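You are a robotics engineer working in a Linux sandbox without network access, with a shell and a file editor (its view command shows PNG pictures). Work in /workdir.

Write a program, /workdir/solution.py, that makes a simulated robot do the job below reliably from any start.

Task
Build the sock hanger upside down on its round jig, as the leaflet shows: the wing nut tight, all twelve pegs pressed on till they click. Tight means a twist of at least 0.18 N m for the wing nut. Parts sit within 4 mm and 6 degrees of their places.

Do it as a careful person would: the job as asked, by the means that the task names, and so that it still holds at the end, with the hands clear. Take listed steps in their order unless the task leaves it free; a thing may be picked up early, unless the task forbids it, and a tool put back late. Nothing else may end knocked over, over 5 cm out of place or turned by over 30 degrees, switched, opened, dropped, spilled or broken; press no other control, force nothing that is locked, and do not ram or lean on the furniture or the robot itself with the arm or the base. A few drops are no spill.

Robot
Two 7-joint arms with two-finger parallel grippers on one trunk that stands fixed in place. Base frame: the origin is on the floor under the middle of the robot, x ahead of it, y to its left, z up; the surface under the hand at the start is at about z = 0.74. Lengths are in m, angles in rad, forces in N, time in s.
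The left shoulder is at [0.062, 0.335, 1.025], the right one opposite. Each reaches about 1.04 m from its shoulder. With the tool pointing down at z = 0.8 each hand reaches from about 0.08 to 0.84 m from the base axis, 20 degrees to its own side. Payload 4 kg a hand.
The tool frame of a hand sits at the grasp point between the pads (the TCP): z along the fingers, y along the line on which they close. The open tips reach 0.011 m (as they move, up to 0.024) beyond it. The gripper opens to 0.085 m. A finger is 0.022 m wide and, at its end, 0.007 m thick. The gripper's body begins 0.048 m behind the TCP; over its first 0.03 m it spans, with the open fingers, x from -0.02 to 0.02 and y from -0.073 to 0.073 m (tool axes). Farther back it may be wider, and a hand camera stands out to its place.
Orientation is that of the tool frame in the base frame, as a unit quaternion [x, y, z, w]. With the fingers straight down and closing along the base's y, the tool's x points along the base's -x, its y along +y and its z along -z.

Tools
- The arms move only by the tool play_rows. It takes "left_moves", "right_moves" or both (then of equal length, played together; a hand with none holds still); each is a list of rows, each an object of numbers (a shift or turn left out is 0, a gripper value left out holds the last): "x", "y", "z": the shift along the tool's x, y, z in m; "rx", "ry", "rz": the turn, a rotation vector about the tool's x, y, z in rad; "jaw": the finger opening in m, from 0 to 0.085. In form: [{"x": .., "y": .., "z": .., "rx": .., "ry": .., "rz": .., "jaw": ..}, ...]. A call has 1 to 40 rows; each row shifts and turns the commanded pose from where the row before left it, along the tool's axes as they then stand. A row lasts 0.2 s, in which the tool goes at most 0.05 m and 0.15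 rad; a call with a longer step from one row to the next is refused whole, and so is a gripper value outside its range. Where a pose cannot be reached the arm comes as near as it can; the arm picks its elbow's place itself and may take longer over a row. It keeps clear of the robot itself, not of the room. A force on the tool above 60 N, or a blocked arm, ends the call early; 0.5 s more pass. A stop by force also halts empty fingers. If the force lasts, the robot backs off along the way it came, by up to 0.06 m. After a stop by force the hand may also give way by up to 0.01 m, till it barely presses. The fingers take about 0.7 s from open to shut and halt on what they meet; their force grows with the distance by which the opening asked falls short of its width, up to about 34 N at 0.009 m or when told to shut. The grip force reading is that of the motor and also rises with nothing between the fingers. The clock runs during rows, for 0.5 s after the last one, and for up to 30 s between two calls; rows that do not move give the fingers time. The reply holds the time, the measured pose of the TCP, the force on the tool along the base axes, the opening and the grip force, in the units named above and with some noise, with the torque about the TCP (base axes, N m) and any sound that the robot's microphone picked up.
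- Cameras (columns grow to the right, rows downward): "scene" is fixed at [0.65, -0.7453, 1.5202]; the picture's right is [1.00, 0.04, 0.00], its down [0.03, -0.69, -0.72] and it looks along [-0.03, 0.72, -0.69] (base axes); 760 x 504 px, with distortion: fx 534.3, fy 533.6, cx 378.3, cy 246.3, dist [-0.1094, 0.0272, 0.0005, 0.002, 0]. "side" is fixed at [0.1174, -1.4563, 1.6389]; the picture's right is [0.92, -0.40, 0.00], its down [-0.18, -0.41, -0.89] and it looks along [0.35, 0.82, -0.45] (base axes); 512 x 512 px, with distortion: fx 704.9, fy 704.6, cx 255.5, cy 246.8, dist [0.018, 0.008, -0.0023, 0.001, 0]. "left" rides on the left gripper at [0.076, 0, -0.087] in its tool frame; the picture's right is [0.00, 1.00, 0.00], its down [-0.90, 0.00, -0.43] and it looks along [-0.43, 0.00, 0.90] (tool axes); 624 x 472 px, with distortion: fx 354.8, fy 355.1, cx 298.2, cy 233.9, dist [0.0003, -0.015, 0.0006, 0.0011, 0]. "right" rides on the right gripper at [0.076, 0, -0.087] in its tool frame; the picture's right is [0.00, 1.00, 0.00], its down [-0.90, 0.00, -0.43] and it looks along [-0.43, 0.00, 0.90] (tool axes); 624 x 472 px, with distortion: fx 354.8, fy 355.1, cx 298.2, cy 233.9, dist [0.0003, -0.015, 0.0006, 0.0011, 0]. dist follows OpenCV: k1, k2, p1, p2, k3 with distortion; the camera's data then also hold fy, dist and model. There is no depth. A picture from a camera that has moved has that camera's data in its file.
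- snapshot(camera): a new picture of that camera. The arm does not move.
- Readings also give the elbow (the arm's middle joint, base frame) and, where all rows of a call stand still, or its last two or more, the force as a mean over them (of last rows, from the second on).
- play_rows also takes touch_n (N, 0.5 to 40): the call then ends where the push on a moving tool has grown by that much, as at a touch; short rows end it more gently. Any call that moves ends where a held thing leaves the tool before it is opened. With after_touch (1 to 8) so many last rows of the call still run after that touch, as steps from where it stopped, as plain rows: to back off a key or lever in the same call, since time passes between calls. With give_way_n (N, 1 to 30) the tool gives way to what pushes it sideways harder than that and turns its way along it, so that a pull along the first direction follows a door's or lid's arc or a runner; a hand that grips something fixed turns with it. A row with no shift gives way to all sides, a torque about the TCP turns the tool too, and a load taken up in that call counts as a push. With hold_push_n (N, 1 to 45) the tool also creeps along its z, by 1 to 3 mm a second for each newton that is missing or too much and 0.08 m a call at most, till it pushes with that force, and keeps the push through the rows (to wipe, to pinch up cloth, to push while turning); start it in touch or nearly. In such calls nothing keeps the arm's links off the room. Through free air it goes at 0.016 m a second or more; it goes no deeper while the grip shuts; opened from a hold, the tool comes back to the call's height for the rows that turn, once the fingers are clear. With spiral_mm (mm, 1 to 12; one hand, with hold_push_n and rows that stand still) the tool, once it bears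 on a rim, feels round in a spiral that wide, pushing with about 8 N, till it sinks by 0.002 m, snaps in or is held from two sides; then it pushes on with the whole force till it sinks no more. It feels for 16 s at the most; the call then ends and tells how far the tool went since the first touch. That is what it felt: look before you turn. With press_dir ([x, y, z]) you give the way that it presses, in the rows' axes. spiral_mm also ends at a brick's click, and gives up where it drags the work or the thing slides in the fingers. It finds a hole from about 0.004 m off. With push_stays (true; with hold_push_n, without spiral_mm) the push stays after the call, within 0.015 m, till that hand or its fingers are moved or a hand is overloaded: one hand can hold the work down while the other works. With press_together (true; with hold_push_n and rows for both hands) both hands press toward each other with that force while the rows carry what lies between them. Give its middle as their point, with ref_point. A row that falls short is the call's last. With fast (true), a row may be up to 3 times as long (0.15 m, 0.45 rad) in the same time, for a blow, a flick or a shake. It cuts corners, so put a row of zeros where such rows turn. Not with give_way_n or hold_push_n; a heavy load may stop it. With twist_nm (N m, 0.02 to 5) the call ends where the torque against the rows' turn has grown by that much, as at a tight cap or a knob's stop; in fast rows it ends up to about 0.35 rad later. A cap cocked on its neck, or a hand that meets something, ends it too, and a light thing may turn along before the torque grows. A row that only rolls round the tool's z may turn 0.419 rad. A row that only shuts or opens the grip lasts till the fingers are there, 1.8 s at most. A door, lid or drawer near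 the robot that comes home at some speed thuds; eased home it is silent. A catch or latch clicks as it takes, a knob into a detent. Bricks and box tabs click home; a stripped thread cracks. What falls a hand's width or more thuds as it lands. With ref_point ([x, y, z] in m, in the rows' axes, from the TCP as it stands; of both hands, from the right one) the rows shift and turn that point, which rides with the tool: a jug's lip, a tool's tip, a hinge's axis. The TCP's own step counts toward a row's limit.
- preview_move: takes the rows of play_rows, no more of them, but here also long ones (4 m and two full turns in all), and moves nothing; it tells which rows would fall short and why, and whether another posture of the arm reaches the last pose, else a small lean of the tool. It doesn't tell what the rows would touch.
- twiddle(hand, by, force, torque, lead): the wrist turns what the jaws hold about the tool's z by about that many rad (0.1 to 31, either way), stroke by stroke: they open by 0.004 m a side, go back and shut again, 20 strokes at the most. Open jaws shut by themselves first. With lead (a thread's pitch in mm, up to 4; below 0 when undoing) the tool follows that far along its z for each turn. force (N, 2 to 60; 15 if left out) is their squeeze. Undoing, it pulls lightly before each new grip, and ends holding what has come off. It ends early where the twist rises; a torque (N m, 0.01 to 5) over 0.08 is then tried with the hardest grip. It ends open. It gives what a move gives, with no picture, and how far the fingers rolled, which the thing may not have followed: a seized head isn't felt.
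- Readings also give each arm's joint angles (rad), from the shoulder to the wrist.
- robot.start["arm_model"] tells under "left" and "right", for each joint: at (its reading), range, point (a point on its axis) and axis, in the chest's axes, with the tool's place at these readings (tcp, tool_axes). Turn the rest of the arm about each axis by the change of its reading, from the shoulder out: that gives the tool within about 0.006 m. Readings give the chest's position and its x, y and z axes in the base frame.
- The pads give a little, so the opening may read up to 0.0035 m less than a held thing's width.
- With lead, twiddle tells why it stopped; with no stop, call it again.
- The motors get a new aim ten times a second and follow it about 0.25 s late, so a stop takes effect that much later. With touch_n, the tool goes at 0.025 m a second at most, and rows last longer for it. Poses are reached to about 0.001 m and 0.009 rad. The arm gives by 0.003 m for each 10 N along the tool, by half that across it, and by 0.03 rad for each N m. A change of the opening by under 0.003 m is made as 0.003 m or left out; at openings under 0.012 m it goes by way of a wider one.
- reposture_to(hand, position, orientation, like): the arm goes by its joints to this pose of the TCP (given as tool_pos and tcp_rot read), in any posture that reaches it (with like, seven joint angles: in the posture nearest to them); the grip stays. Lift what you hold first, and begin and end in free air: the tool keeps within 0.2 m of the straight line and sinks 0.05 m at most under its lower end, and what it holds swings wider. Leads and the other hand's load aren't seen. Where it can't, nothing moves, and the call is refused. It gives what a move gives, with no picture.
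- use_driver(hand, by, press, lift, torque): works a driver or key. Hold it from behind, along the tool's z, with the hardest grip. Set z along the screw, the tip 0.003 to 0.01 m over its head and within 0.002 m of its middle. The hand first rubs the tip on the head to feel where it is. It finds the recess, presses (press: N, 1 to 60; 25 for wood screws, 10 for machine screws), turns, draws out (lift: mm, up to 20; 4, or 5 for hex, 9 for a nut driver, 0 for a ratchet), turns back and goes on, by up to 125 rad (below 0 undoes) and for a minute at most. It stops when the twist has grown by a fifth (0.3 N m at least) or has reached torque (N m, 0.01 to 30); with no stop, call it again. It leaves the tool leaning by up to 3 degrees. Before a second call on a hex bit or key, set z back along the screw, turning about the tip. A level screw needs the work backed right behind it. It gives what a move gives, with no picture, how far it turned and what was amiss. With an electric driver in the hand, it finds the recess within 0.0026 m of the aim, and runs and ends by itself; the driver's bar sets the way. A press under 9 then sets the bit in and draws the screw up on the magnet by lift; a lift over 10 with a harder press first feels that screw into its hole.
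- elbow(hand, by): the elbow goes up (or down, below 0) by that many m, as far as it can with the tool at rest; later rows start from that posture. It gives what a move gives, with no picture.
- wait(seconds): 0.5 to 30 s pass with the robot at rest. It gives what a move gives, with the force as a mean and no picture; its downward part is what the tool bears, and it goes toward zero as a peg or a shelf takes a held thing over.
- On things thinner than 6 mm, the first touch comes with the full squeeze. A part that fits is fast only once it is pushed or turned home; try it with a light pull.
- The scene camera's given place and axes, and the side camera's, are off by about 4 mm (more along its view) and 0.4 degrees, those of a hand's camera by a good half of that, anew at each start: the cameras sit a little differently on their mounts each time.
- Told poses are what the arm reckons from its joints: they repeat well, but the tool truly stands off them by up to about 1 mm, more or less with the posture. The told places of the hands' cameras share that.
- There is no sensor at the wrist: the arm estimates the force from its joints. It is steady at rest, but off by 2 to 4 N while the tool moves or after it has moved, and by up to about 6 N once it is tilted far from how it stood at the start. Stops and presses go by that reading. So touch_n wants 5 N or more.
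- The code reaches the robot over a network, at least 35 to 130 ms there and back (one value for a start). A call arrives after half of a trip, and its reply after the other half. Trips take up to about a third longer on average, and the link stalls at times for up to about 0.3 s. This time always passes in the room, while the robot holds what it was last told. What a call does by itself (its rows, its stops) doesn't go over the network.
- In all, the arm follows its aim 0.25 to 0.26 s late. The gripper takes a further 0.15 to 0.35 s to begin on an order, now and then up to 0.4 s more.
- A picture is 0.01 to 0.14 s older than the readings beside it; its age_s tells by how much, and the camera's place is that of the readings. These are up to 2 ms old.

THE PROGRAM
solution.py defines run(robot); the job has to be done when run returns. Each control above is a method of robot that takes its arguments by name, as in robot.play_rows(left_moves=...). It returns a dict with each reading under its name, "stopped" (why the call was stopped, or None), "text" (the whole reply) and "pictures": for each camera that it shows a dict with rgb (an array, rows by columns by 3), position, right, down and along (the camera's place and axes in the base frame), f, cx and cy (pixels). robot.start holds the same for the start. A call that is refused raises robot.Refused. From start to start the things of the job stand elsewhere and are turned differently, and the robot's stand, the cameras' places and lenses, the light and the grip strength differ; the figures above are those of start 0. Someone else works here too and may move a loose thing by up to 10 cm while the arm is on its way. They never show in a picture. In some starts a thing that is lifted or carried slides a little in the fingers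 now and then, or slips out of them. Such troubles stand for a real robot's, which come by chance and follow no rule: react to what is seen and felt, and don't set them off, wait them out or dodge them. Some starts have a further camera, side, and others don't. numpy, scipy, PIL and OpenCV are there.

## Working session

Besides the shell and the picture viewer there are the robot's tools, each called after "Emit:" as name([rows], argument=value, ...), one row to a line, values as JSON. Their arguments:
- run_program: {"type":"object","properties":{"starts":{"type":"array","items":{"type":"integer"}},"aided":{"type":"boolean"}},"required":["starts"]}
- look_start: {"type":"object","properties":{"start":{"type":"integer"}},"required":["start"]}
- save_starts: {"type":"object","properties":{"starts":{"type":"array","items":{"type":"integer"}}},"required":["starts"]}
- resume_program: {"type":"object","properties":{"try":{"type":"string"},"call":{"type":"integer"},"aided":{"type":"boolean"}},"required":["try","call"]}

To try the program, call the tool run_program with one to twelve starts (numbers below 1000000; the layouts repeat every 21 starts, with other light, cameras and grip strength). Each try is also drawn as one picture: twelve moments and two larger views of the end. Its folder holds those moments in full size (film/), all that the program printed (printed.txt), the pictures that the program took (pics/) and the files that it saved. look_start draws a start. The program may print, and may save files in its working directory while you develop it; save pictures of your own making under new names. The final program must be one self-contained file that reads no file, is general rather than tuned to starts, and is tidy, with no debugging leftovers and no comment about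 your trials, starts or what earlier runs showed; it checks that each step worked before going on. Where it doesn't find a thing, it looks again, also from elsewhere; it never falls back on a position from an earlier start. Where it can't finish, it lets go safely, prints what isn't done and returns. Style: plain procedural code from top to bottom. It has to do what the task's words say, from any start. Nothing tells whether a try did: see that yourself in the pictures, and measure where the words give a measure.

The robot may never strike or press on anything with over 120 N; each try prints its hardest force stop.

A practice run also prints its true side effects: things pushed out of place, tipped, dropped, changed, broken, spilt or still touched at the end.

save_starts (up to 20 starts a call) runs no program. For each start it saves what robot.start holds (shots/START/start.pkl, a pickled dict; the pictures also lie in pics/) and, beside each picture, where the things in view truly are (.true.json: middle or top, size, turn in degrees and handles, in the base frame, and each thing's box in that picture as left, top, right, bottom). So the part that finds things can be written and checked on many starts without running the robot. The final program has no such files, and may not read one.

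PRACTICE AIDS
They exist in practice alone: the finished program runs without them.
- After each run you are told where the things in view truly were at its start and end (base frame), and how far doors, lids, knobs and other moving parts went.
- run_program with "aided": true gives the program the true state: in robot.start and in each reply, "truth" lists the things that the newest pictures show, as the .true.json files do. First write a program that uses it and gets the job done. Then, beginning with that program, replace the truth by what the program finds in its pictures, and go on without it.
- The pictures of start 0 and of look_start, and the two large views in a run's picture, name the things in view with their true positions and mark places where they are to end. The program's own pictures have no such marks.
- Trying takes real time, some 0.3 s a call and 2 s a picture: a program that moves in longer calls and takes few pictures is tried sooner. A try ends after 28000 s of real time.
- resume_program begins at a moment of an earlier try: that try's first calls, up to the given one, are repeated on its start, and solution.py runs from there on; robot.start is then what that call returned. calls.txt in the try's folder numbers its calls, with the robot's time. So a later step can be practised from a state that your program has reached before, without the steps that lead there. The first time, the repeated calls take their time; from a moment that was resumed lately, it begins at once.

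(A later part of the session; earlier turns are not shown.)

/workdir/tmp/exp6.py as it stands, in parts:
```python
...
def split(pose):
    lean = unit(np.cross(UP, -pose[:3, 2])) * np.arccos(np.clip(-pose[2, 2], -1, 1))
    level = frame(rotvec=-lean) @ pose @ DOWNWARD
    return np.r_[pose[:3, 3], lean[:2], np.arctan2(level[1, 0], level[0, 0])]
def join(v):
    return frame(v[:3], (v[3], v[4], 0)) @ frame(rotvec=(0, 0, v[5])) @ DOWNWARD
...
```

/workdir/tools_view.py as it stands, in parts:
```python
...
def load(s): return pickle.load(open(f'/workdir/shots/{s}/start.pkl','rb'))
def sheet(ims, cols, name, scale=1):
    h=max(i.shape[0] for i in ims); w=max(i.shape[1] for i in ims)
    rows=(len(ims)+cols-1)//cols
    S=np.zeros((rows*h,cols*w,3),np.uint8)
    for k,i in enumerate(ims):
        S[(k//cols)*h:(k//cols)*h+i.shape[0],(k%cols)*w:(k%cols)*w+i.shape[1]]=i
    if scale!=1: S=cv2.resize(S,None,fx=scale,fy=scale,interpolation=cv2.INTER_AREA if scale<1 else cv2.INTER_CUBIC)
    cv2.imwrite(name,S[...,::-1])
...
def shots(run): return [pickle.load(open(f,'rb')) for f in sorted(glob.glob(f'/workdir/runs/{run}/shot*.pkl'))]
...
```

View /workdir/tmp/a.png

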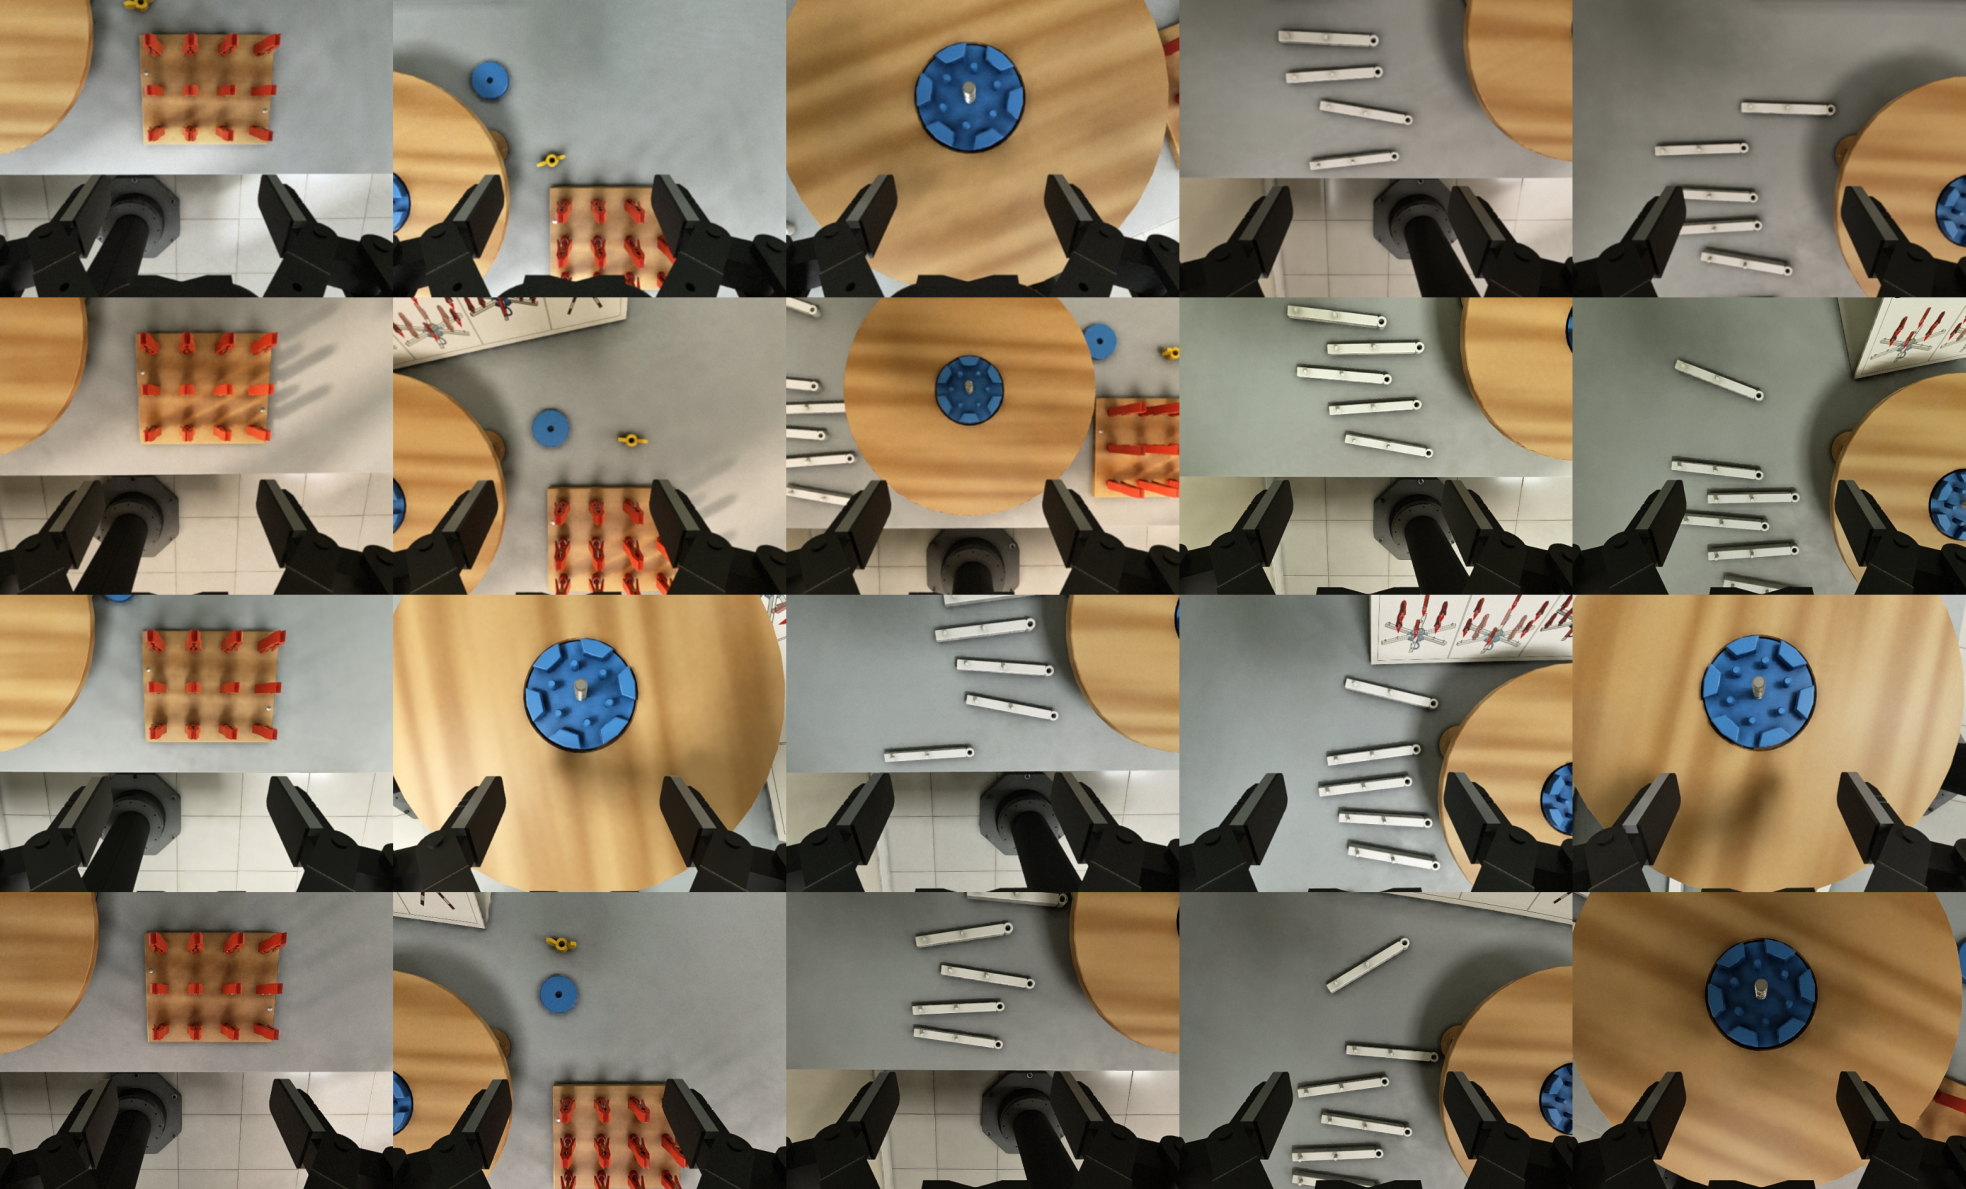

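```bash
cd /workdir/src
cat > a_base.py <<'E'
"""Builds the sock hanger on its jig: six arms, the cover, the wing nut, then the inner and the outer pegs.

Every part is found in the hand cameras' pictures by fitting its shape to the edges seen there.
Poses are 4 x 4 matrices in the base frame; lengths are in m, except that shapes are drawn in mm.
"""
import cv2
import numpy as np
from scipy.spatial.transform import Rotation

MM = 0.001
DEG = np.pi / 180
UP = np.array([0.0, 0.0, 1.0])


# ---------------------------------------------------------------- frames

def frame(position=(0, 0, 0), rotvec=(0, 0, 0)):
    pose = np.eye(4)
    pose[:3, :3] = cv2.Rodrigues(np.array(rotvec, float))[0]
    pose[:3, 3] = position
    return pose


def spin(angle):
    return frame(rotvec=(0, 0, angle))


def raised(pose, height):
    return frame(height * UP) @ pose


def inv(pose):
    back = np.eye(4)
    back[:3, :3] = pose[:3, :3].T
    back[:3, 3] = -pose[:3, :3].T @ pose[:3, 3]
    return back


def apply(pose, points):
    return np.asarray(points, float) @ pose[:3, :3].T + pose[:3, 3]


def rotvec_of(pose):
    return Rotation.from_matrix(pose[:3, :3]).as_rotvec()


def length(vectors):
    return np.linalg.norm(vectors, axis=-1)


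def unit(vectors):
    return vectors / np.maximum(length(vectors), 1e-12)[..., None]


def azimuth(vector):
    return np.arctan2(vector[1], vector[0])


def level_way(angle):
    return np.array([np.cos(angle), np.sin(angle), 0.0])


def nearest_turn(angle, wanted, period=2 * np.pi):
    return angle + period * np.round((wanted - angle) / period)


# ---------------------------------------------------------------- shapes

def circle(radius, x=0.0, y=0.0, corners=16):
    angles = 2 * np.pi * np.arange(corners) / corners
    return np.stack([x + radius * np.cos(angles), y + radius * np.sin(angles)], 1)


def turned(outline, angle):
    return np.array(outline, float) @ spin(angle)[:2, :2].T


def loop(outline, z):
    return [(x, y, z) for x, y in list(outline) + [outline[0]]]


def prism(outline, low, high, top=None):
    return np.array([loop(outline, low)[:-1], loop(outline if top is None else top, high)[:-1]], float)


def box(x0, x1, y0, y1, low, high):
    return prism([(x0, y0), (x1, y0), (x1, y1), (x0, y1)], low, high)


def plate(profile, half_thickness, side=1):
    """A flat solid drawn in the x-z plane, mirrored in x where side is -1."""
    return prism(profile, -half_thickness, half_thickness)[..., [0, 2, 1]] * (side, 1, 1)


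def shape(solids=(), lines=()):
    """A body made of convex solids (two rings of corners each) and of lines that show on it."""
    corners, edges, sides, planes, starts, marks = [], [], [], [], [], []
    for solid in solids:
        count, first, face = solid.shape[1], len(corners), len(planes)
        low, high = solid * MM
        normals = np.r_[np.cross(np.roll(low, -1, 0) - high, np.roll(high, -1, 0) - low),
                        [np.cross(ring, np.roll(ring, -1, 0)).sum(0) for ring in (low, high)]]
        anchors = np.r_[low, low[:1], high[:1]]
        normals = unit(normals * np.sign(((anchors - solid.mean((0, 1)) * MM) * normals).sum(1))[:, None])
        starts.append(face)
        planes += list(np.c_[normals, -(normals * anchors).sum(1)])
        corners += list(low) + list(high)
        for i in range(count):
            j = (i + 1) % count
            edges += [(first + i, first + j), (first + count + i, first + count + j), (first + j, first + count + j)]
            sides += [(face + i, face + count), (face + i, face + count + 1), (face + i, face + j)]
    dots = [np.linspace(corners[a], corners[b], int(length(corners[a] - corners[b]) / (6 * MM)) + 2) for a, b in edges]
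    for line in lines:
        marks += [(len(corners) + i, len(corners) + i + 1) for i in range(len(line) - 1)]
        corners += list(np.array(line, float) * MM)
    return {"solids": [solid.reshape(-1, 3) * MM for solid in solids], "corners": np.array(corners),
            "edges": np.array(edges, int).reshape(-1, 2), "sides": np.array(sides, int).reshape(-1, 2),
            "planes": np.array(planes).reshape(-1, 4), "starts": np.array(starts, int),
            "marks": np.array(marks, int).reshape(-1, 2),
            "dots": np.unique(np.concatenate(dots + [np.zeros((0, 3))]).round(5), axis=0)}


def first_hit(body, eye, points):
    """Where the rays from the eye to the points first meet the body, as a share of their length."""
    if not body["solids"] or not len(points):
        return np.full(len(points), np.inf)
    normals = body["planes"][:, :3]
    rate = (points - eye) @ normals.T
    share = -(normals @ eye + body["planes"][:, 3]) / np.where(np.abs(rate) < 1e-12, 1e-12, rate)
    enter = np.maximum.reduceat(np.where(rate <= -1e-12, share, 0), body["starts"], axis=1)
    leave = np.minimum.reduceat(np.where(rate > -1e-12, share, np.inf), body["starts"], axis=1)
    return np.where(enter < leave, enter, np.inf).min(1)


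def gap_between(body, pose, other, other_pose, enough=0.02):
    """The free space between two bodies, counted up to enough; below zero where they overlap."""
    gap = enough
    for solid, dots, relative in ((body, other["dots"], inv(pose) @ other_pose),
                                  (other, body["dots"], inv(other_pose) @ pose)):
        dots = apply(relative, dots)
        dots = dots[((dots > solid["corners"].min(0) - enough) & (dots < solid["corners"].max(0) + enough)).all(1)]
        if len(dots):
            heights = dots @ solid["planes"][:, :3].T + solid["planes"][:, 3]
            gap = min(gap, np.maximum.reduceat(heights, solid["starts"], axis=1).min())
    return gap
E
cat > b_models.py <<'E'


# ---------------------------------------------------------------- the hanger's parts and the jig

JIG_HEIGHT = 82.5 * MM
JIG_RADIUS = 154 * MM
PIN_RADIUS = 21 * MM
BOLT_TOP = 34.9 * MM
ARM_HEIGHT = 11 * MM
STUD_TOP = 20.2 * MM
STUDS = (63.5 * MM, 116 * MM)
COVER_HEIGHT = 9.2 * MM
PEG_HEIGHT = 68 * MM
BOARD_HEIGHT = 10.5 * MM


def hub_shape():
    block = [(28.35, -6.8), (37.3, -12.4), (39.4, 0), (37.3, 12.4), (28.35, 6.8)]
    blocks = [turned(block, (30 + 60 * k) * DEG) for k in range(6)]
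    pins = circle(PIN_RADIUS / MM, corners=6)
    solids = [prism(outline, 0, 7.46) for outline in blocks]
    solids += [prism(circle(3, *pin, corners=8), 0, 9.9) for pin in pins] + [prism(circle(4), 0, 33.9)]
    lines = [loop(outline, 7.46) for outline in blocks] + [loop(circle(2.13, *pin, corners=12), 10.9) for pin in pins]
    lines += [loop(circle(3.06, corners=12), 34.9), loop(circle(42.9, corners=48), 0)]
    return shape(solids, lines)


def arm_shape():
    solids = [prism(circle(7.05), 0, 10.9), box(5.9, 129.7, -6.27, 6.27, 0, 10.9)]
    solids += [prism(circle(2.8, x / MM, corners=12), 10.9, 19.9) for x in STUDS]
    return shape(solids, [loop(circle(3.6), 10.3)])


def peg_shape():
    solids = [prism(circle(6.63), 0, 10.5), box(-2, 2, -4.7, 4.7, 10.5, 38)]
    lever = [[(8.64, 12.3), (11.04, 12.6), (6.73, 38.3), (2, 38.3)], [(0, 38.3), (6.73, 38.3), (7.23, 55.3), (0, 55.3)],
             [(0, 55.3), (7.23, 55.3), (3.83, 66.7), (2.53, 67.3), (0, 64.3)]]
    return shape(solids + [plate(profile, 5.68, side) for profile in lever for side in (-1, 1)])


def nut_shape():
    wing = [(7, 2.4), (16.2, 5.6), (21.8, 14.1), (20.3, 21.8), (14.1, 21.8), (7, 12.8)]
    solids = [prism(circle(8.1, corners=24), 0, 12.4, circle(8.8, corners=24))]
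    return shape(solids + [plate(wing, 2.24, side) for side in (-1, 1)], [loop(circle(4.3), 11.7)])


def cover_shape():
    return shape([prism(circle(26.5, corners=48), 0, 9.2)], [loop(circle(4.5), 8.5)])


def excess(rgb, more, less, low, high):
    ratio = (rgb[..., more] - rgb[..., less]) / (rgb[..., more] + rgb[..., less] + 20)
    return np.clip((ratio - low) / (high - low), 0, 1)


def tints(rgb):
    """For each colour of part, a picture that is about 1 higher on such a part than beside it."""
    return {"red": excess(rgb, 0, 1, 0.24, 0.46), "blue": excess(rgb, 2, 0, 0.08, 0.35),
            "yellow": excess(rgb, 1, 2, 0.3, 0.6), "white": np.log(rgb.min(2) + 10) / 0.4}


JIG = shape([prism(circle(JIG_RADIUS / MM, corners=48), -13, 0)])
HUB = {"name": "hub", "body": hub_shape(), "tint": None, "period": 60 * DEG}
ARM = {"name": "arm", "body": arm_shape(), "tint": "white", "period": 360 * DEG, "middle": (61 * MM, 0, 5.5 * MM)}
COVER = {"name": "cover", "body": cover_shape(), "tint": "blue", "period": 6 * DEG, "middle": (0, 0, 4.6 * MM)}
NUT = {"name": "wing nut", "body": nut_shape(), "tint": "yellow", "period": 180 * DEG, "middle": (0, 0, 9 * MM)}
PEG = {"name": "peg", "body": peg_shape(), "tint": "red", "period": 180 * DEG, "middle": (0, 0, 34 * MM)}
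HUB_DISC = {"name": "hub", "body": shape([prism(circle(41, corners=48), 0, 6)]), "tint": "blue", "period": 6 * DEG,
            "middle": (0, 0, 3 * MM)}


# ---------------------------------------------------------------- the hands

OPEN = 0.085
MOUNT = frame((0.0755, 0, -0.0872), (0, -25.5 * DEG, 0)) @ spin(90 * DEG)


def tip_length(opening):
    """How far the finger tips reach beyond the TCP; they swing on links."""
    return np.sqrt(0.05715 ** 2 - (opening / 2 - 0.0055) ** 2) - 0.03275


def finger_solids(opening):
    inner, tip = opening / 2 / MM, tip_length(opening) / MM
    links = [(inner + 3, tip - 38), (inner + 14, tip - 37), (inner + 33, tip - 44), (68, -70), (7, -84)]
    links = np.array([[(side * (14.5 + 0.085 * (tip - 37 - z)), y, z) for y, z in links] for side in (-1, 1)])
    finger = [box(-11, 11, inner, inner + 7, tip - 38, tip), box(-9, 9, inner + 7, inner + 13.5, tip - 40, tip - 6), links]
    palm = plate([(-20, -48), (20, -48), (43, -85), (-43, -85)], 16)[..., [1, 0, 2]]
    return [solid * (1, side, 1) for solid in finger for side in (-1, 1)] + [palm]


def hand_shape(opening):
    camera = plate([(35, -127), (77, -116), (99, -106), (89, -83), (64, -93), (35, -115)], 16)
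    return shape(finger_solids(opening) + [camera, box(-20, 20, -68, 68, -100, -70), box(-57, -30, -20, 20, -122, -84),
                                           prism(circle(40, corners=12), -260, -100), box(30, 80, -48, 48, -172, -138)])


def pads_shape():
    """The edges of the two wide open pads, as the hand's own camera sees them."""
    lines, tip, root = [], 10.8, -26.6
    for side in (-1, 1):
        face, seam, back = side * 42.55, side * 44.05, side * 49.15
        lines += [[(11, back, tip - 3), (11, back, root + 1)], [(11, seam, tip - 3), (11, seam, root + 1)],
                  [(11, back - 0.7 * side, root), (11, seam + 0.7 * side, root)],
                  [(-11, face, tip - 4), (-11, face, root + 1)], [(8, face, tip), (-8, face, tip)],
                  [(-11, face + 0.4 * side, root), (-11, face + 2.5 * side, root)],
                  [(10.5, back - side, tip - 2.8), (10.5, face + side, tip - 2.8)]]
    return shape(lines=lines)


PADS = {"name": "pads", "body": pads_shape(), "tint": None}
E
cat > c_vision.py <<'E'


# ---------------------------------------------------------------- fitting shapes to pictures

def make_view(picture, hand):
    told = np.eye(4)
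    left, _, right = np.linalg.svd(np.array([picture["right"], picture["down"], picture["along"]]).T)
    told[:3, :3], told[:3, 3] = left @ right, picture["position"]
    tool = told @ inv(MOUNT)
    rgb = cv2.GaussianBlur(np.asarray(picture["rgb"], np.float32), (0, 0), 0.6)
    return {"rgb": rgb, "tints": tints(rgb), "tool": tool, "camera": tool @ hand["mount error"] @ MOUNT,
            "focal": np.array([picture["f"], picture.get("fy", picture["f"])]), "centre": (picture["cx"], picture["cy"]),
            "dist": picture.get("dist", np.zeros(5)), "fingers": shape(finger_solids(hand["opening"]))}


def project(view, points):
    seen = apply(inv(view["camera"]), points)
    flat = np.clip(seen[..., :2] / np.maximum(seen[..., 2:], 1e-3), -1.6, 1.6)
    x, y = flat[..., 0], flat[..., 1]
    k1, k2, p1, p2, k3 = view["dist"]
    r2 = x * x + y * y
    gain = 1 + r2 * (k1 + r2 * (k2 + r2 * k3))
    return np.stack([x * gain + 2 * p1 * x * y + p2 * (r2 + 2 * x * x),
                     y * gain + p1 * (r2 + 2 * y * y) + 2 * p2 * x * y], -1) * view["focal"] + view["centre"]


def sample(image, pixels, border=cv2.BORDER_REPLICATE):
    if not pixels.size:
        return np.zeros(pixels.shape[:-1] + image.shape[2:], np.float32)
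    return cv2.remap(image, pixels.astype(np.float32), None, cv2.INTER_LINEAR, borderMode=border)


def visible_edges(view, part, pose, others):
    """Points, 3 pixels apart, on the lines and the outline of a part, with the way across the edge at each."""
    body = part["body"]
    eye = apply(inv(pose), view["camera"][:3, 3])
    facing = body["planes"][:, :3] @ eye + body["planes"][:, 3] > 0
    outline = (facing[body["sides"][:, 0]] != facing[body["sides"][:, 1]]) & (part["tint"] is not None)
    pairs = np.r_[body["edges"][outline], body["marks"]]
    outward = np.r_[body["planes"][body["sides"][outline], :3].sum(1), np.zeros((len(body["marks"]), 3))]
    pixels = project(view, apply(pose, body["corners"]))
    spans = np.minimum(length(pixels[pairs[:, 0]] - pixels[pairs[:, 1]]), 600)
    ends = np.cumsum(spans)
    at = np.arange(1.5, ends[-1], 3.0)
    which = np.searchsorted(ends, at)
    first, last = body["corners"][pairs[which, 0]], body["corners"][pairs[which, 1]]
    points = last + (first - last) * ((ends[which] - at) / spans[which])[:, None]
    distance = length(points - eye)
    across = unit(np.cross(last - first, points - eye)) * (distance / view["focal"][0])[:, None]
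    across *= np.where((across * outward[which]).sum(1) < 0, -1, 1)[:, None]
    on_outline = which < outline.sum()
    free = np.isinf(np.minimum(first_hit(body, eye, points + 0.7 * across), first_hit(body, eye, points + 2.5 * across)))
    keep = np.where(on_outline, free, first_hit(body, eye, points) > 1 - MM / distance)
    for other, other_pose, same_colour in others:
        relative = inv(other_pose) @ pose
        for side in (-3, 3):
            hit = first_hit(other, apply(relative, eye), apply(relative, points[keep] + side * across[keep]))
            keep[keep] = np.isinf(hit) if same_colour else hit > 1 - MM / distance[keep]
    where = project(view, apply(pose, points))
    normal = project(view, apply(pose, points + across)) - where
    along = unit(project(view, apply(pose, points + 1e-4 * unit(last - first))) - where)
    normal = unit(normal - along * (normal * along).sum(1, keepdims=True))
    keep &= ((where > 4) & (where < np.array(view["rgb"].shape[1::-1]) - 5)).all(1)
    return {"points": points[keep], "where": where[keep], "normal": normal[keep], "outline": on_outline[keep]}


def match_edges(view, part, edges, width):
    """For each edge point, the pixel on the picture's edge that goes with it, and how much that counts."""
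    steps = np.arange(-width - 2, width + 2.01, 0.5)
    normal = edges["normal"]
    line = edges["where"][:, None] + steps[None, :, None] * normal[:, None]
    profile = sum(sample(view["rgb"], line + k * normal[:, None, ::-1] * (-1, 1)) for k in (-1, 0, 1)) / 3
    slope = length(profile[:, 2:] - profile[:, :-2]) / np.sqrt(profile.mean((1, 2)) / 120 + 0.05)[:, None]
    if part["tint"]:
        tint = np.pad(sample(view["tints"][part["tint"]], line), ((0, 0), (3, 3)), "edge")
        slope *= np.where(edges["outline"][:, None], np.clip((tint[:, :-8] - tint[:, 8:]) / 0.25, 0, 1), 1)
    middle, steps = slope[:, 1:-1], steps[2:-2]
    merit = middle / (middle + 25)
    rows = np.arange(len(normal))
    shifts = np.mgrid[-width:width + 1, -width:width + 1].reshape(2, -1).T
    shifts = shifts[length(shifts) <= width]
    votes = merit[rows, np.round((shifts @ normal.T - steps[0]) * 2).astype(int)].sum(1)
    expected = normal @ shifts[np.argmax(votes * (1 - 0.2 * (length(shifts) / width) ** 2))]
    merit *= (middle >= slope[:, :-2]) & (middle >= slope[:, 2:])
    merit *= np.exp(-0.5 * ((steps - expected[:, None]) / (1 + width / 3)) ** 2)
    best = merit.argmax(1)
    before, peak, after = (slope[rows, best + k] for k in range(3))
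    offset = steps[best] + 0.25 * np.clip((before - after) / np.minimum(before - 2 * peak + after, -1e-6), -1, 1)
    weight = np.where(merit[rows, best] > 0, np.clip((peak - 4) / 12, 0, 1), 0)
    return edges["where"] + offset[:, None] * normal, weight


def fit(sights, poses_for, spread, widths):
    """Sets unknowns, expected within their spread of zero, so that modelled edges meet those in the pictures.

    Each sight is (view, part, bodies that may hide it); poses_for gives each sight's pose for the unknowns.
    Returns the unknowns and, for each sight, the number of edge points that fit and the number in view.
    """
    x = np.zeros(len(spread))
    for width in widths:
        found = []
        for (view, part, others), pose in zip(sights, poses_for(x * spread)):
            edges = visible_edges(view, part, pose, others)
            found.append((view, edges, *match_edges(view, part, edges, width)))
        if not any(len(weight) for *_, weight in found):
            return x * spread, np.zeros((len(sights), 2))

        def misses(unknowns):
            return np.concatenate([((project(view, apply(pose, edges["points"])) - target) * edges["normal"]).sum(1)
                                   for (view, edges, target, _), pose in zip(found, poses_for(unknowns * spread))])

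        weight = np.concatenate([weight for *_, weight in found])
        miss = misses(x)
        slopes = np.stack([(misses(x + 0.01 * step) - miss) / 0.01 for step in np.eye(len(x))], 1)
        change, trust = np.zeros(len(x)), weight
        for scale in np.geomspace(width, max(0.35, width / 8), 8):
            change = -np.linalg.solve(slopes.T @ (slopes * trust[:, None]) + np.eye(len(x)), slopes.T @ (trust * miss) + x)
            trust = weight / (1 + ((miss + slopes @ change) / scale) ** 2)
        x = x + change
    good = np.split(weight * (np.abs(miss + slopes @ change) < 1), np.cumsum([len(w) for *_, w in found])[:-1])
    return x * spread, np.array([(points.sum(), len(points)) for points in good])


def locate(views, part, pose, spread, others=(), pivot=None, widths=(10, 6, 3, 2, 2)):
    """Refines a part's pose; spread is in mm and degrees about the pivot. Also gives the share of edges that fit."""
    pivot = frame(apply(pose, part.get("middle", (0, 0, 0)))) if pivot is None else pivot

    def poses_for(x):
        return [pivot @ frame(x[:3] * MM, x[3:] * DEG) @ inv(pivot) @ pose] * len(views)

    sights = [(view, part, [(view["fingers"], view["tool"], False), *others]) for view in views]
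    x, counts = fit(sights, poses_for, np.array(spread, float), widths)
    return poses_for(x)[0], counts[:, 0].sum() / max(counts[:, 1].sum(), 25)


# ---------------------------------------------------------------- searching pictures for parts

CELL = 2 * MM


def paint(image, outlines, value):
    for corners in outlines:
        cv2.fillConvexPoly(image, cv2.convexHull(np.round(corners * 16).astype(np.int32)), value, cv2.LINE_8, 4)
    return image


def likely_places(view, part, rest, floor, screens):
    """Poses, best first, in which the part's footprint matches its colour; it lies as rest says, on this floor."""
    free = np.ones(view["rgb"].shape[:2], np.float32)
    for body, pose in [(view["fingers"], view["tool"]), *screens]:
        paint(free, [project(view, apply(pose, solid)) for solid in body["solids"]], 0)
    free = cv2.erode(free, np.ones((5, 5), np.uint8))
    eye, axis = view["camera"][:3, 3], view["camera"][:3, 2]
    half = min(0.36, 1.1 * (eye[2] - floor) + 0.04)
    steps = np.arange(-half, half, CELL)
    grid = np.stack([*np.meshgrid(steps, steps), 0 * np.outer(steps, steps)], -1)
    grid += eye + axis * (floor - eye[2]) / min(axis[2], -0.7) * (1, 1, 0) + UP * (floor - eye[2])
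    height = apply(rest, part["body"]["corners"])[:, 2].max()
    layers = [project(view, grid + UP * z) for z in np.arange(7 * MM, max(height - 0.015, 8 * MM), 0.02)]
    known = np.min([sample(free, layer, cv2.BORDER_CONSTANT) for layer in layers], 0)
    tint = np.min([sample(view["tints"][part["tint"]], layer) for layer in layers], 0)
    tint -= tint.mean()
    centred = frame(-apply(rest, part["middle"]) * (1, 1, 0)) @ rest
    size = int(length(apply(centred, part["body"]["corners"])[:, :2]).max() / CELL) + 5
    best, best_turn = np.zeros_like(tint), np.zeros_like(tint)
    for turn in np.arange(0, min(part["period"], np.pi) - 1e-6, 6 * DEG if size > 25 else 15 * DEG):
        outlines = [apply(spin(turn) @ centred, solid)[:, :2] / CELL * 4 + 4 * size + 1.5 for solid in part["body"]["solids"]]
        inside = paint(np.zeros((8 * size + 4,) * 2, np.float32), outlines, 1)
        inside = cv2.resize(inside, None, fx=0.25, fy=0.25, interpolation=cv2.INTER_AREA)
        window = cv2.dilate(inside, cv2.getStructuringElement(cv2.MORPH_ELLIPSE, (9, 9)))
        count, total, squares, covered, on_part = (
            cv2.filter2D(image, -1, kernel, borderType=cv2.BORDER_CONSTANT)
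            for image, kernel in ((known, window), (known * tint, window), (known * tint * tint, window),
                                  (known, inside), (known * tint, inside)))
        count = np.maximum(count, 1)
        variance = np.maximum(covered - covered ** 2 / count, 1) * (np.abs(squares - total ** 2 / count) + 0.03 * count)
        match = (on_part - covered * total / count) / np.sqrt(variance) * np.clip(covered / inside.sum() / 0.7, 0, 1)
        best_turn = np.where(match > best, turn, best_turn)
        best = np.maximum(best, match)
    peaks = np.argwhere((best == cv2.dilate(best, np.ones((11, 11), np.uint8))) & (best > 0.45))
    return [frame(grid[i, j]) @ spin(best_turn[i, j]) @ centred for i, j in sorted(peaks, key=lambda p: -best[tuple(p)])]
E
cat > /workdir/off.py <<'E'
import sys,glob,pickle,time,json
import numpy as np
np.set_printoptions(precision=2,suppress=True,linewidth=170)
for f in sorted(glob.glob('/workdir/src/[a-y]_*.py')): exec(compile(open(f).read(),f,'exec'))
from tools_view import shots,sheet,load
def overlay(view,items,s=2,pad=20,size=None,whole=False):
    L=[visible_edges(view,p,pose,[(view['fingers'],view['tool'],False)]*(p is not PADS)+list(o))['where'] for p,pose,o in items]
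    raw=view['raw']; P=np.concatenate(L+[np.zeros((0,2))])
    if whole or not len(P): x0,y0,x1,y1=0,0,raw.shape[1],raw.shape[0]
    else: x0,y0=np.maximum(P.min(0)-pad,0).astype(int); x1,y1=np.minimum(P.max(0)+pad,raw.shape[1::-1]).astype(int)
    if size: s=size/max(x1-x0,y1-y0)
    im=cv2.resize(raw[y0:y1,x0:x1],None,fx=s,fy=s,interpolation=cv2.INTER_CUBIC)
    for pts,col in zip(L,[(0,255,0),(255,0,255),(0,255,255),(255,255,0)]*20):
        for p in pts: cv2.circle(im,tuple(np.round(((p-[x0,y0]+0.5)*s-0.5)*16).astype(int)),13,col,-1,cv2.LINE_AA,4)
    return im
def mkv(c,err=np.eye(4)):
    v=make_view(c,{'mount error':err,'opening':c['w']}); v['raw']=c['rgb']; return v
def p6(T): return np.r_[T[:3,3]/MM,Rotation.from_matrix(T[:3,:3]).as_euler('ZYX')/DEG]
E
cat > /workdir/tmp/t1.py <<'E'
exec(open('/workdir/off.py').read())
def calib(views,hub):
    n=len(views)
    def poses_for(x):
        x=x.reshape(-1,6); F=[frame(v[:3]*MM,v[3:]*DEG) for v in x]
        return [v['tool']@inv(F[1])@inv(E)@inv(v['tool'])@hub@F[0] for v,E in zip(views,F[2:])]+[v['tool']@inv(F[1]) for v in views]
    sights=[(v,HUB,[(v['fingers'],v['tool'],False)]) for v in views]+[(v,PADS,[]) for v in views]
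    sp=np.r_[3,3,3,.2,.2,3, 2,2,2,.3,.3,.3, [.3,.3,.3,.05,.05,.05]*n]
    x,c=fit(sights,poses_for,sp,(20,14,8,5,3,2,2))
    return x,c,poses_for(x)
ims=[];out={}
for s in (10,13,17,16,3,14):
    C=shots(f'006_start{s}')
    for k in (0,5):
        t=time.time(); v=mkv(C[k+2])
        P=likely_places(v,HUB_DISC,np.eye(4),0.8225,[])
        V=[mkv(C[k+3]),mkv(C[k+4])]
        R=[locate(V[:1],HUB,P[0]@spin(a*DEG),(4,4,6,.2,.2,6),widths=(14,8,4,2)) for a in range(0,60,12)]
        hub=max(R,key=lambda r:r[1])[0]
        x,c,poses=calib(V,hub)
        H=hub@frame(x[:3]*MM,x[3:6]*DEG)
        print(s,len(P),p6(P[0])[:2],np.array([r[1] for r in R]),'hub',p6(H),'mount',x[6:12],c[:,0]/c[:,1],round(time.time()-t,1))
        out[s,k]=frame(x[6:9]*MM,x[9:12]*DEG),H
        if k==0 or s==16: ims.append(overlay(V[0],[(HUB,poses[0],[]),(PADS,poses[2],[])],size=640))
pickle.dump(out,open('/workdir/tmp/cal6.pkl','wb'))
sheet(ims[:6],3,'/workdir/tmp/a.png')
E
cd /workdir; python tmp/t1.py
```

```text
10 1 [689.25   1.75] [0.51 0.52 0.88 0.88 0.52] hub [686.59   0.1  823.13  30.01  -0.48  -0.12] mount [-0.41  2.11 -6.76 -0.12 -0.23 -0.01] [0.88 0.89 0.97 0.95] 0.5
10 1 [683.27  -0.98] [0.51 0.54 0.91 0.91 0.53] hub [685.91  -0.2  822.03  30.04  -0.14  -0.31] mount [ 1.16 -1.62  1.46 -0.11 -0.17 -0.14] [0.91 0.84 0.97 0.96] 0.4
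13 1 [684.06   0.43] [0.58 0.58 0.92 0.92 0.59] hub [684.71   0.61 822.57  30.06  -0.26   0.11] mount [-0.54 -0.82 -0.13 -0.05 -0.08 -0.04] [0.92 0.95 0.99 0.98] 0.4
13 1 [688.85   3.31] [0.47 0.54 0.94 0.94 0.54] hub [686.65   0.34 822.94  29.94  -0.09  -0.04] mount [-3.25  1.    0.73 -0.38 -0.    0.17] [0.95 0.85 0.99 0.99] 0.4
17 1 [684.32   7.72] [0.49 0.52 0.87 0.87 0.53] hub [685.91   1.13 822.7   30.2   -0.39   0.09] mount [ 1.2   4.16 -1.69 -0.48 -0.06  0.06] [0.86 0.89 0.96 0.96] 0.4
17 1 [682.2   0. ] [0.62 0.64 0.95 0.95 0.61] hub [685.72  -0.59 822.77  29.97   0.03   0.04] mount [ 2.64  0.01 -3.79 -0.26  0.24 -0.14] [0.95 0.9  0.99 1.  ] 0.4
16 1 [680.02  -3.65] [0.6  0.61 0.93 0.93 0.61] hub [683.85  -0.4  822.26  30.17  -0.13   0.11] mount [ 3.57 -3.31 -1.   -0.2  -0.12  0.06] [0.93 0.96 0.99 0.99] 0.4
16 1 [685.03  -1.53] [0.59 0.63 0.93 0.93 0.61] hub [684.65  -1.19 822.48  29.92   0.1    0.08] mount [ 0.21 -0.22 -2.97 -0.13 -0.    0.06] [0.93 0.9  1.   0.99] 0.4
3 1 [684.34   0.33] [0.49 0.51 0.84 0.84 0.51] hub [685.03  -0.18 822.15  30.1   -0.3    0.15] mount [ 0.5   1.07 -1.54 -0.02  0.1  -0.18] [0.83 0.88 0.97 0.97] 0.4
3 1 [685.33  -0.  ] [0.57 0.59 0.94 0.94 0.59] hub [686.26  -0.88 823.26  29.95  -0.12  -0.06] mount [ 0.06  0.17  0.35 -0.22  0.1  -0.1 ] [0.94 0.89 0.99 1.  ] 0.4
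14 1 [682.56   1.83] [0.58 0.59 0.92 0.92 0.59] hub [685.29   0.51 822.85  30.06  -0.34  -0.06] mount [ 2.21  1.16 -0.68 -0.09 -0.09 -0.09] [0.91 0.94 1.   0.99] 0.4
14 1 [680.16   1.59] [0.56 0.58 0.93 0.94 0.58] hub [683.23   1.1  821.47  30.05  -0.12  -0.17] mount [ 1.71 -0.8  -0.52 -0.06 -0.11 -0.06] [0.93 0.86 0.99 0.98] 0.4
```

```bash
cat > /workdir/tmp/t2.py <<'E'
exec(open('/workdir/off.py').read())
cal=pickle.load(open('/workdir/tmp/cal6.pkl','rb'))
ims=[]
for s in (10,13,17,16,3,14):
    C=shots(f'006_start{s}')
    for k in (0,1,5,6):
        err,H=cal[s,k//5*5]; v=mkv(C[k],err); it=[]; t=time.time(); txt=''
        for part,floor in ([(ARM,.74)] if k>4 else [(PEG,.7505),(COVER,.74),(NUT,.74)]):
            P=likely_places(v,part,np.eye(4),floor,[(JIG,H)])
            txt+=' | '+part['name']+' '
            for p in P:
                m=frame(part['middle'])
                R=[locate([v],part,p@m@spin(a)@inv(m),(3,3,1,.3,.3,5 if part is ARM else 10),[(JIG,H,False)],widths=(5,3,2,2)) for a in ([0,np.pi] if part is ARM else [0])]
                R.sort(key=lambda r:-r[1]); pose,q=R[0]
                txt+='%s%s '%(np.round(p6(pose@m)[[0,1,3]]).astype(int) if part is not PEG else '', '/'.join('%.2f'%r[1] for r in R))
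                if q>0.4: it.append((part,pose,[(JIG,H,False)]))
        print(s,k,txt,round(time.time()-t,1))
        if s in(13,17,14): ims.append(overlay(v,it,s=0.8,whole=True))
sheet(ims,4,'/workdir/tmp/b.png')
E
cd /workdir; python tmp/t2.py
```

```text
10 0  | peg 0.61 0.90 0.93 0.46 0.86 0.36 0.82 0.80 0.46 0.47 0.48 0.61  | cover  | wing nut [ 731 -199  108]0.88  0.8
10 1  | peg 0.53 0.56 0.59 0.48 0.63 0.57  | cover [ 849 -108    3]0.92  | wing nut [ 730 -199  109]0.92  0.7
10 5  | arm [334  94  31]0.80/0.79 [686 314  87]0.82/0.71 [513 281  97]0.60/0.47 [639 307  94]0.98/0.85 [587 272 -99]0.86/0.80 [326 415   0]0.50/0.49 [ 283  415 -180]0.46/0.31 [308 415   0]0.47/0.47 [ 309  415 -180]0.46/0.44 [ 312  415 -180]0.49/0.46 [306 183  16]0.51/0.46 [492 212 -90]0.43/0.42 [501 354 -80]0.24/0.22 [492 422 -90]0.42/0.42  0.8
10 6  | arm [813 202  88]0.99/0.88 [686 325 -92]0.64/0.58 [753 339 -88]0.84/0.80 [637 319 -86]0.95/0.88 [586 272 -99]0.74/0.72 [597 334 -99]0.53/0.48 [659 320 -86]0.51/0.43  0.7
13 0  | peg 0.66 0.96 0.94 0.52 0.90 0.70 0.40 0.86 0.92 0.52 0.47 0.44  | cover  | wing nut  0.8
13 1  | peg 0.80 0.57 0.47 0.51 0.50 0.40 0.45  | cover [ 753 -164   -2]0.97  | wing nut [ 844 -254   93]0.87  0.7
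13 5  | arm [349 102  31]0.81/0.72 [689 241  96]1.00/0.87 [639 212  86]0.98/0.88 [731 256  97]0.68/0.58 [582 200  79]1.00/0.89 [512 335  94]0.75/0.74 [492 291 -90]0.46/0.45 [ 319  412 -179]0.63/0.58 [ 353  412 -179]0.60/0.59 [342 412   1]0.63/0.60 [477 -16  90]0.39/0.37 [707 248 -84]0.39/0.37 [332 189  16]0.46/0.45 [492 203 -90]0.44/0.44  0.9
13 6  | arm [732 239 -83]0.85/0.83 [824 212  76]0.77/0.76 [582 201  79]0.96/0.82 [687 252 -84]0.72/0.71 [688 241  96]0.86/0.73 [579 185  79]0.72/0.69 [638 212  86]0.97/0.91 [568 131  79]0.57/0.39 [634 161  86]0.78/0.70 [710 239  96]0.43/0.43 [683 286 -84]0.56/0.52 [938  17 149]0.39/0.36 [935 225 180]0.53/0.47 [940 -30 138]0.48/0.44 [933  46 145]0.28/0.28  0.9
17 0  | peg 0.70 0.96 0.89 0.36 0.77 0.80 0.41 0.88 0.50 0.43 0.71 0.43  | cover  | wing nut  0.8
17 1  | peg 0.62 0.55 0.49 0.56 0.45 0.46  | cover [ 777 -200   -3]0.99  | wing nut [ 760 -318   86]0.90  0.7
17 5  | arm [716 302  84]0.98/0.85 [717 313 -96]0.78/0.76 [384 123  31]0.65/0.59 [675 259 -89]0.76/0.76 [639 303 -95]0.84/0.80 [ 536  236 -100]0.59/0.54 [592 259 -86]0.85/0.81 [ 294  415 -180]0.71/0.71 [ 335  416 -180]0.73/0.71 [315 416 180]0.74/0.73 [ 316  416 -180]0.72/0.70 [319 416 180]0.73/0.70 [320 415   0]0.72/0.71 [342 192  16]0.46/0.42 [492 310  90]0.43/0.42 [476 -19  90]0.32/0.28  0.8
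17 6  | arm [638 304 -95]0.95/0.88 [717 312 -96]0.70/0.67 [ 852  309 -111]0.77/0.75 [674 259 -89]0.82/0.79 [591 259 -86]0.76/0.74 [675 232  91]0.74/0.73 [593 232  94]0.73/0.70 [669 323 -85]0.39/0.33 [928  64 161]0.43/0.43 [935  14 147]0.49/0.41 [587 323 -86]0.49/0.43 [708 236 -97]0.38/0.35  0.8
16 0  | peg 0.97 0.98 0.80 0.94 0.42 0.89 0.55 0.53 0.84 0.51 0.46 0.66  | cover  | wing nut  0.8
16 1  | peg 0.57 0.52 0.57 0.47 0.56 0.39 0.40  | cover [ 820 -205   -1]0.99  | wing nut [ 891 -210   81]0.96  0.8
16 5  | arm [ 369  114 -149]0.67/0.67 [680 286  98]0.80/0.79 [733 229 -95]0.74/0.62 [535 295 -98]0.72/0.70 [474 -17  90]0.46/0.41 [626 251 -99]0.86/0.81 [579 295 -87]0.84/0.81 [ 343  414 -178]0.50/0.44 [301 412   2]0.51/0.45 [ 328  413 -178]0.48/0.46 [491 312 -90]0.43/0.42 [491 296 -90]0.43/0.43  0.8
16 6  | arm [861 239 121]1.00/0.89 [680 286 -82]0.85/0.81 [678 300 -82]0.86/0.74 [676 311 -82]0.86/0.78 [731 214 -95]0.82/0.81 [733 230 -95]0.71/0.69 [576 294  96]0.35/0.33 [965 142 -99]0.84/0.73 [625 252  81]0.81/0.81 [580 269  93]0.69/0.68 [575 360 -87]0.57/0.53 [578 317 -87]0.63/0.60 [635 314 -99]0.54/0.48 [728 171  85]0.84/0.77  0.9
3 0  | peg 0.89 0.65 0.99 0.47 0.85 0.44 0.43 0.45 0.89 0.88 0.41 0.53  | cover [ 737 -179    1]0.94  | wing nut  0.8
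3 1  | peg 0.50 0.44 0.53 0.74 0.51 0.42 0.44  | cover [ 737 -179   -2]0.97  | wing nut [ 833 -336  109]0.92  0.8
3 5  | arm [362 108  31]0.76/0.74 [377 117  31]0.67/0.59 [671 317  84]0.86/0.78 [673 328 -96]0.69/0.69 [618 318 -91]0.85/0.80 [516 320 -90]0.81/0.78 [569 304  83]1.00/0.90 [571 318 -97]0.81/0.79 [492 308  90]0.44/0.43 [307 411   2]0.55/0.53 [ 343  412 -178]0.58/0.36 [476 -13  90]0.44/0.40 [ 325  186 -164]0.49/0.48  0.8
3 6  | arm [617 319 -91]0.96/0.89 [570 317 -97]0.76/0.73 [831 279 -76]0.82/0.80 [966 167 -94]0.89/0.88 [672 329 -97]0.93/0.86 [ 750  293 -110]0.86/0.81 [554 238  83]0.46/0.42 [641 321 -91]0.50/0.43  0.8
14 0  | peg 1.00 0.97 0.67 0.90 0.51 0.52 0.88 0.89 0.42 0.52 0.46 0.58  | cover  | wing nut  0.9
14 1  | peg 0.63 0.42 0.55 0.52 0.40 0.39  | cover [ 767 -198    0]1.00  | wing nut [ 769 -363  130]0.83  0.9
14 5  | arm [376 120  31]0.69/0.62 [359 109  31]0.75/0.71 [681 252  96]0.98/0.84 [ 610  330 -109]0.84/0.81 [579 169 101]0.99/0.85 [538 333  88]0.64/0.51 [728 294 107]0.48/0.44 [290 414   1]0.41/0.28 [326 415   0]0.47/0.46 [473 -16  90]0.45/0.39 [318 186  16]0.49/0.47  0.9
14 6  | arm [865 158  59]0.80/0.78 [ 611  333 -109]0.93/0.82 [860 149  59]0.98/0.90 [962 237 -92]0.85/0.84 [737 265 -73]0.86/0.80 [740 255 107]0.99/0.90 [583 153 101]0.87/0.81 [680 262  96]0.68/0.67 [579 169 101]0.96/0.83 [682 242  96]0.65/0.60 [678 282 -84]0.56/0.53 [673 326 -84]0.54/0.49  0.9
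```

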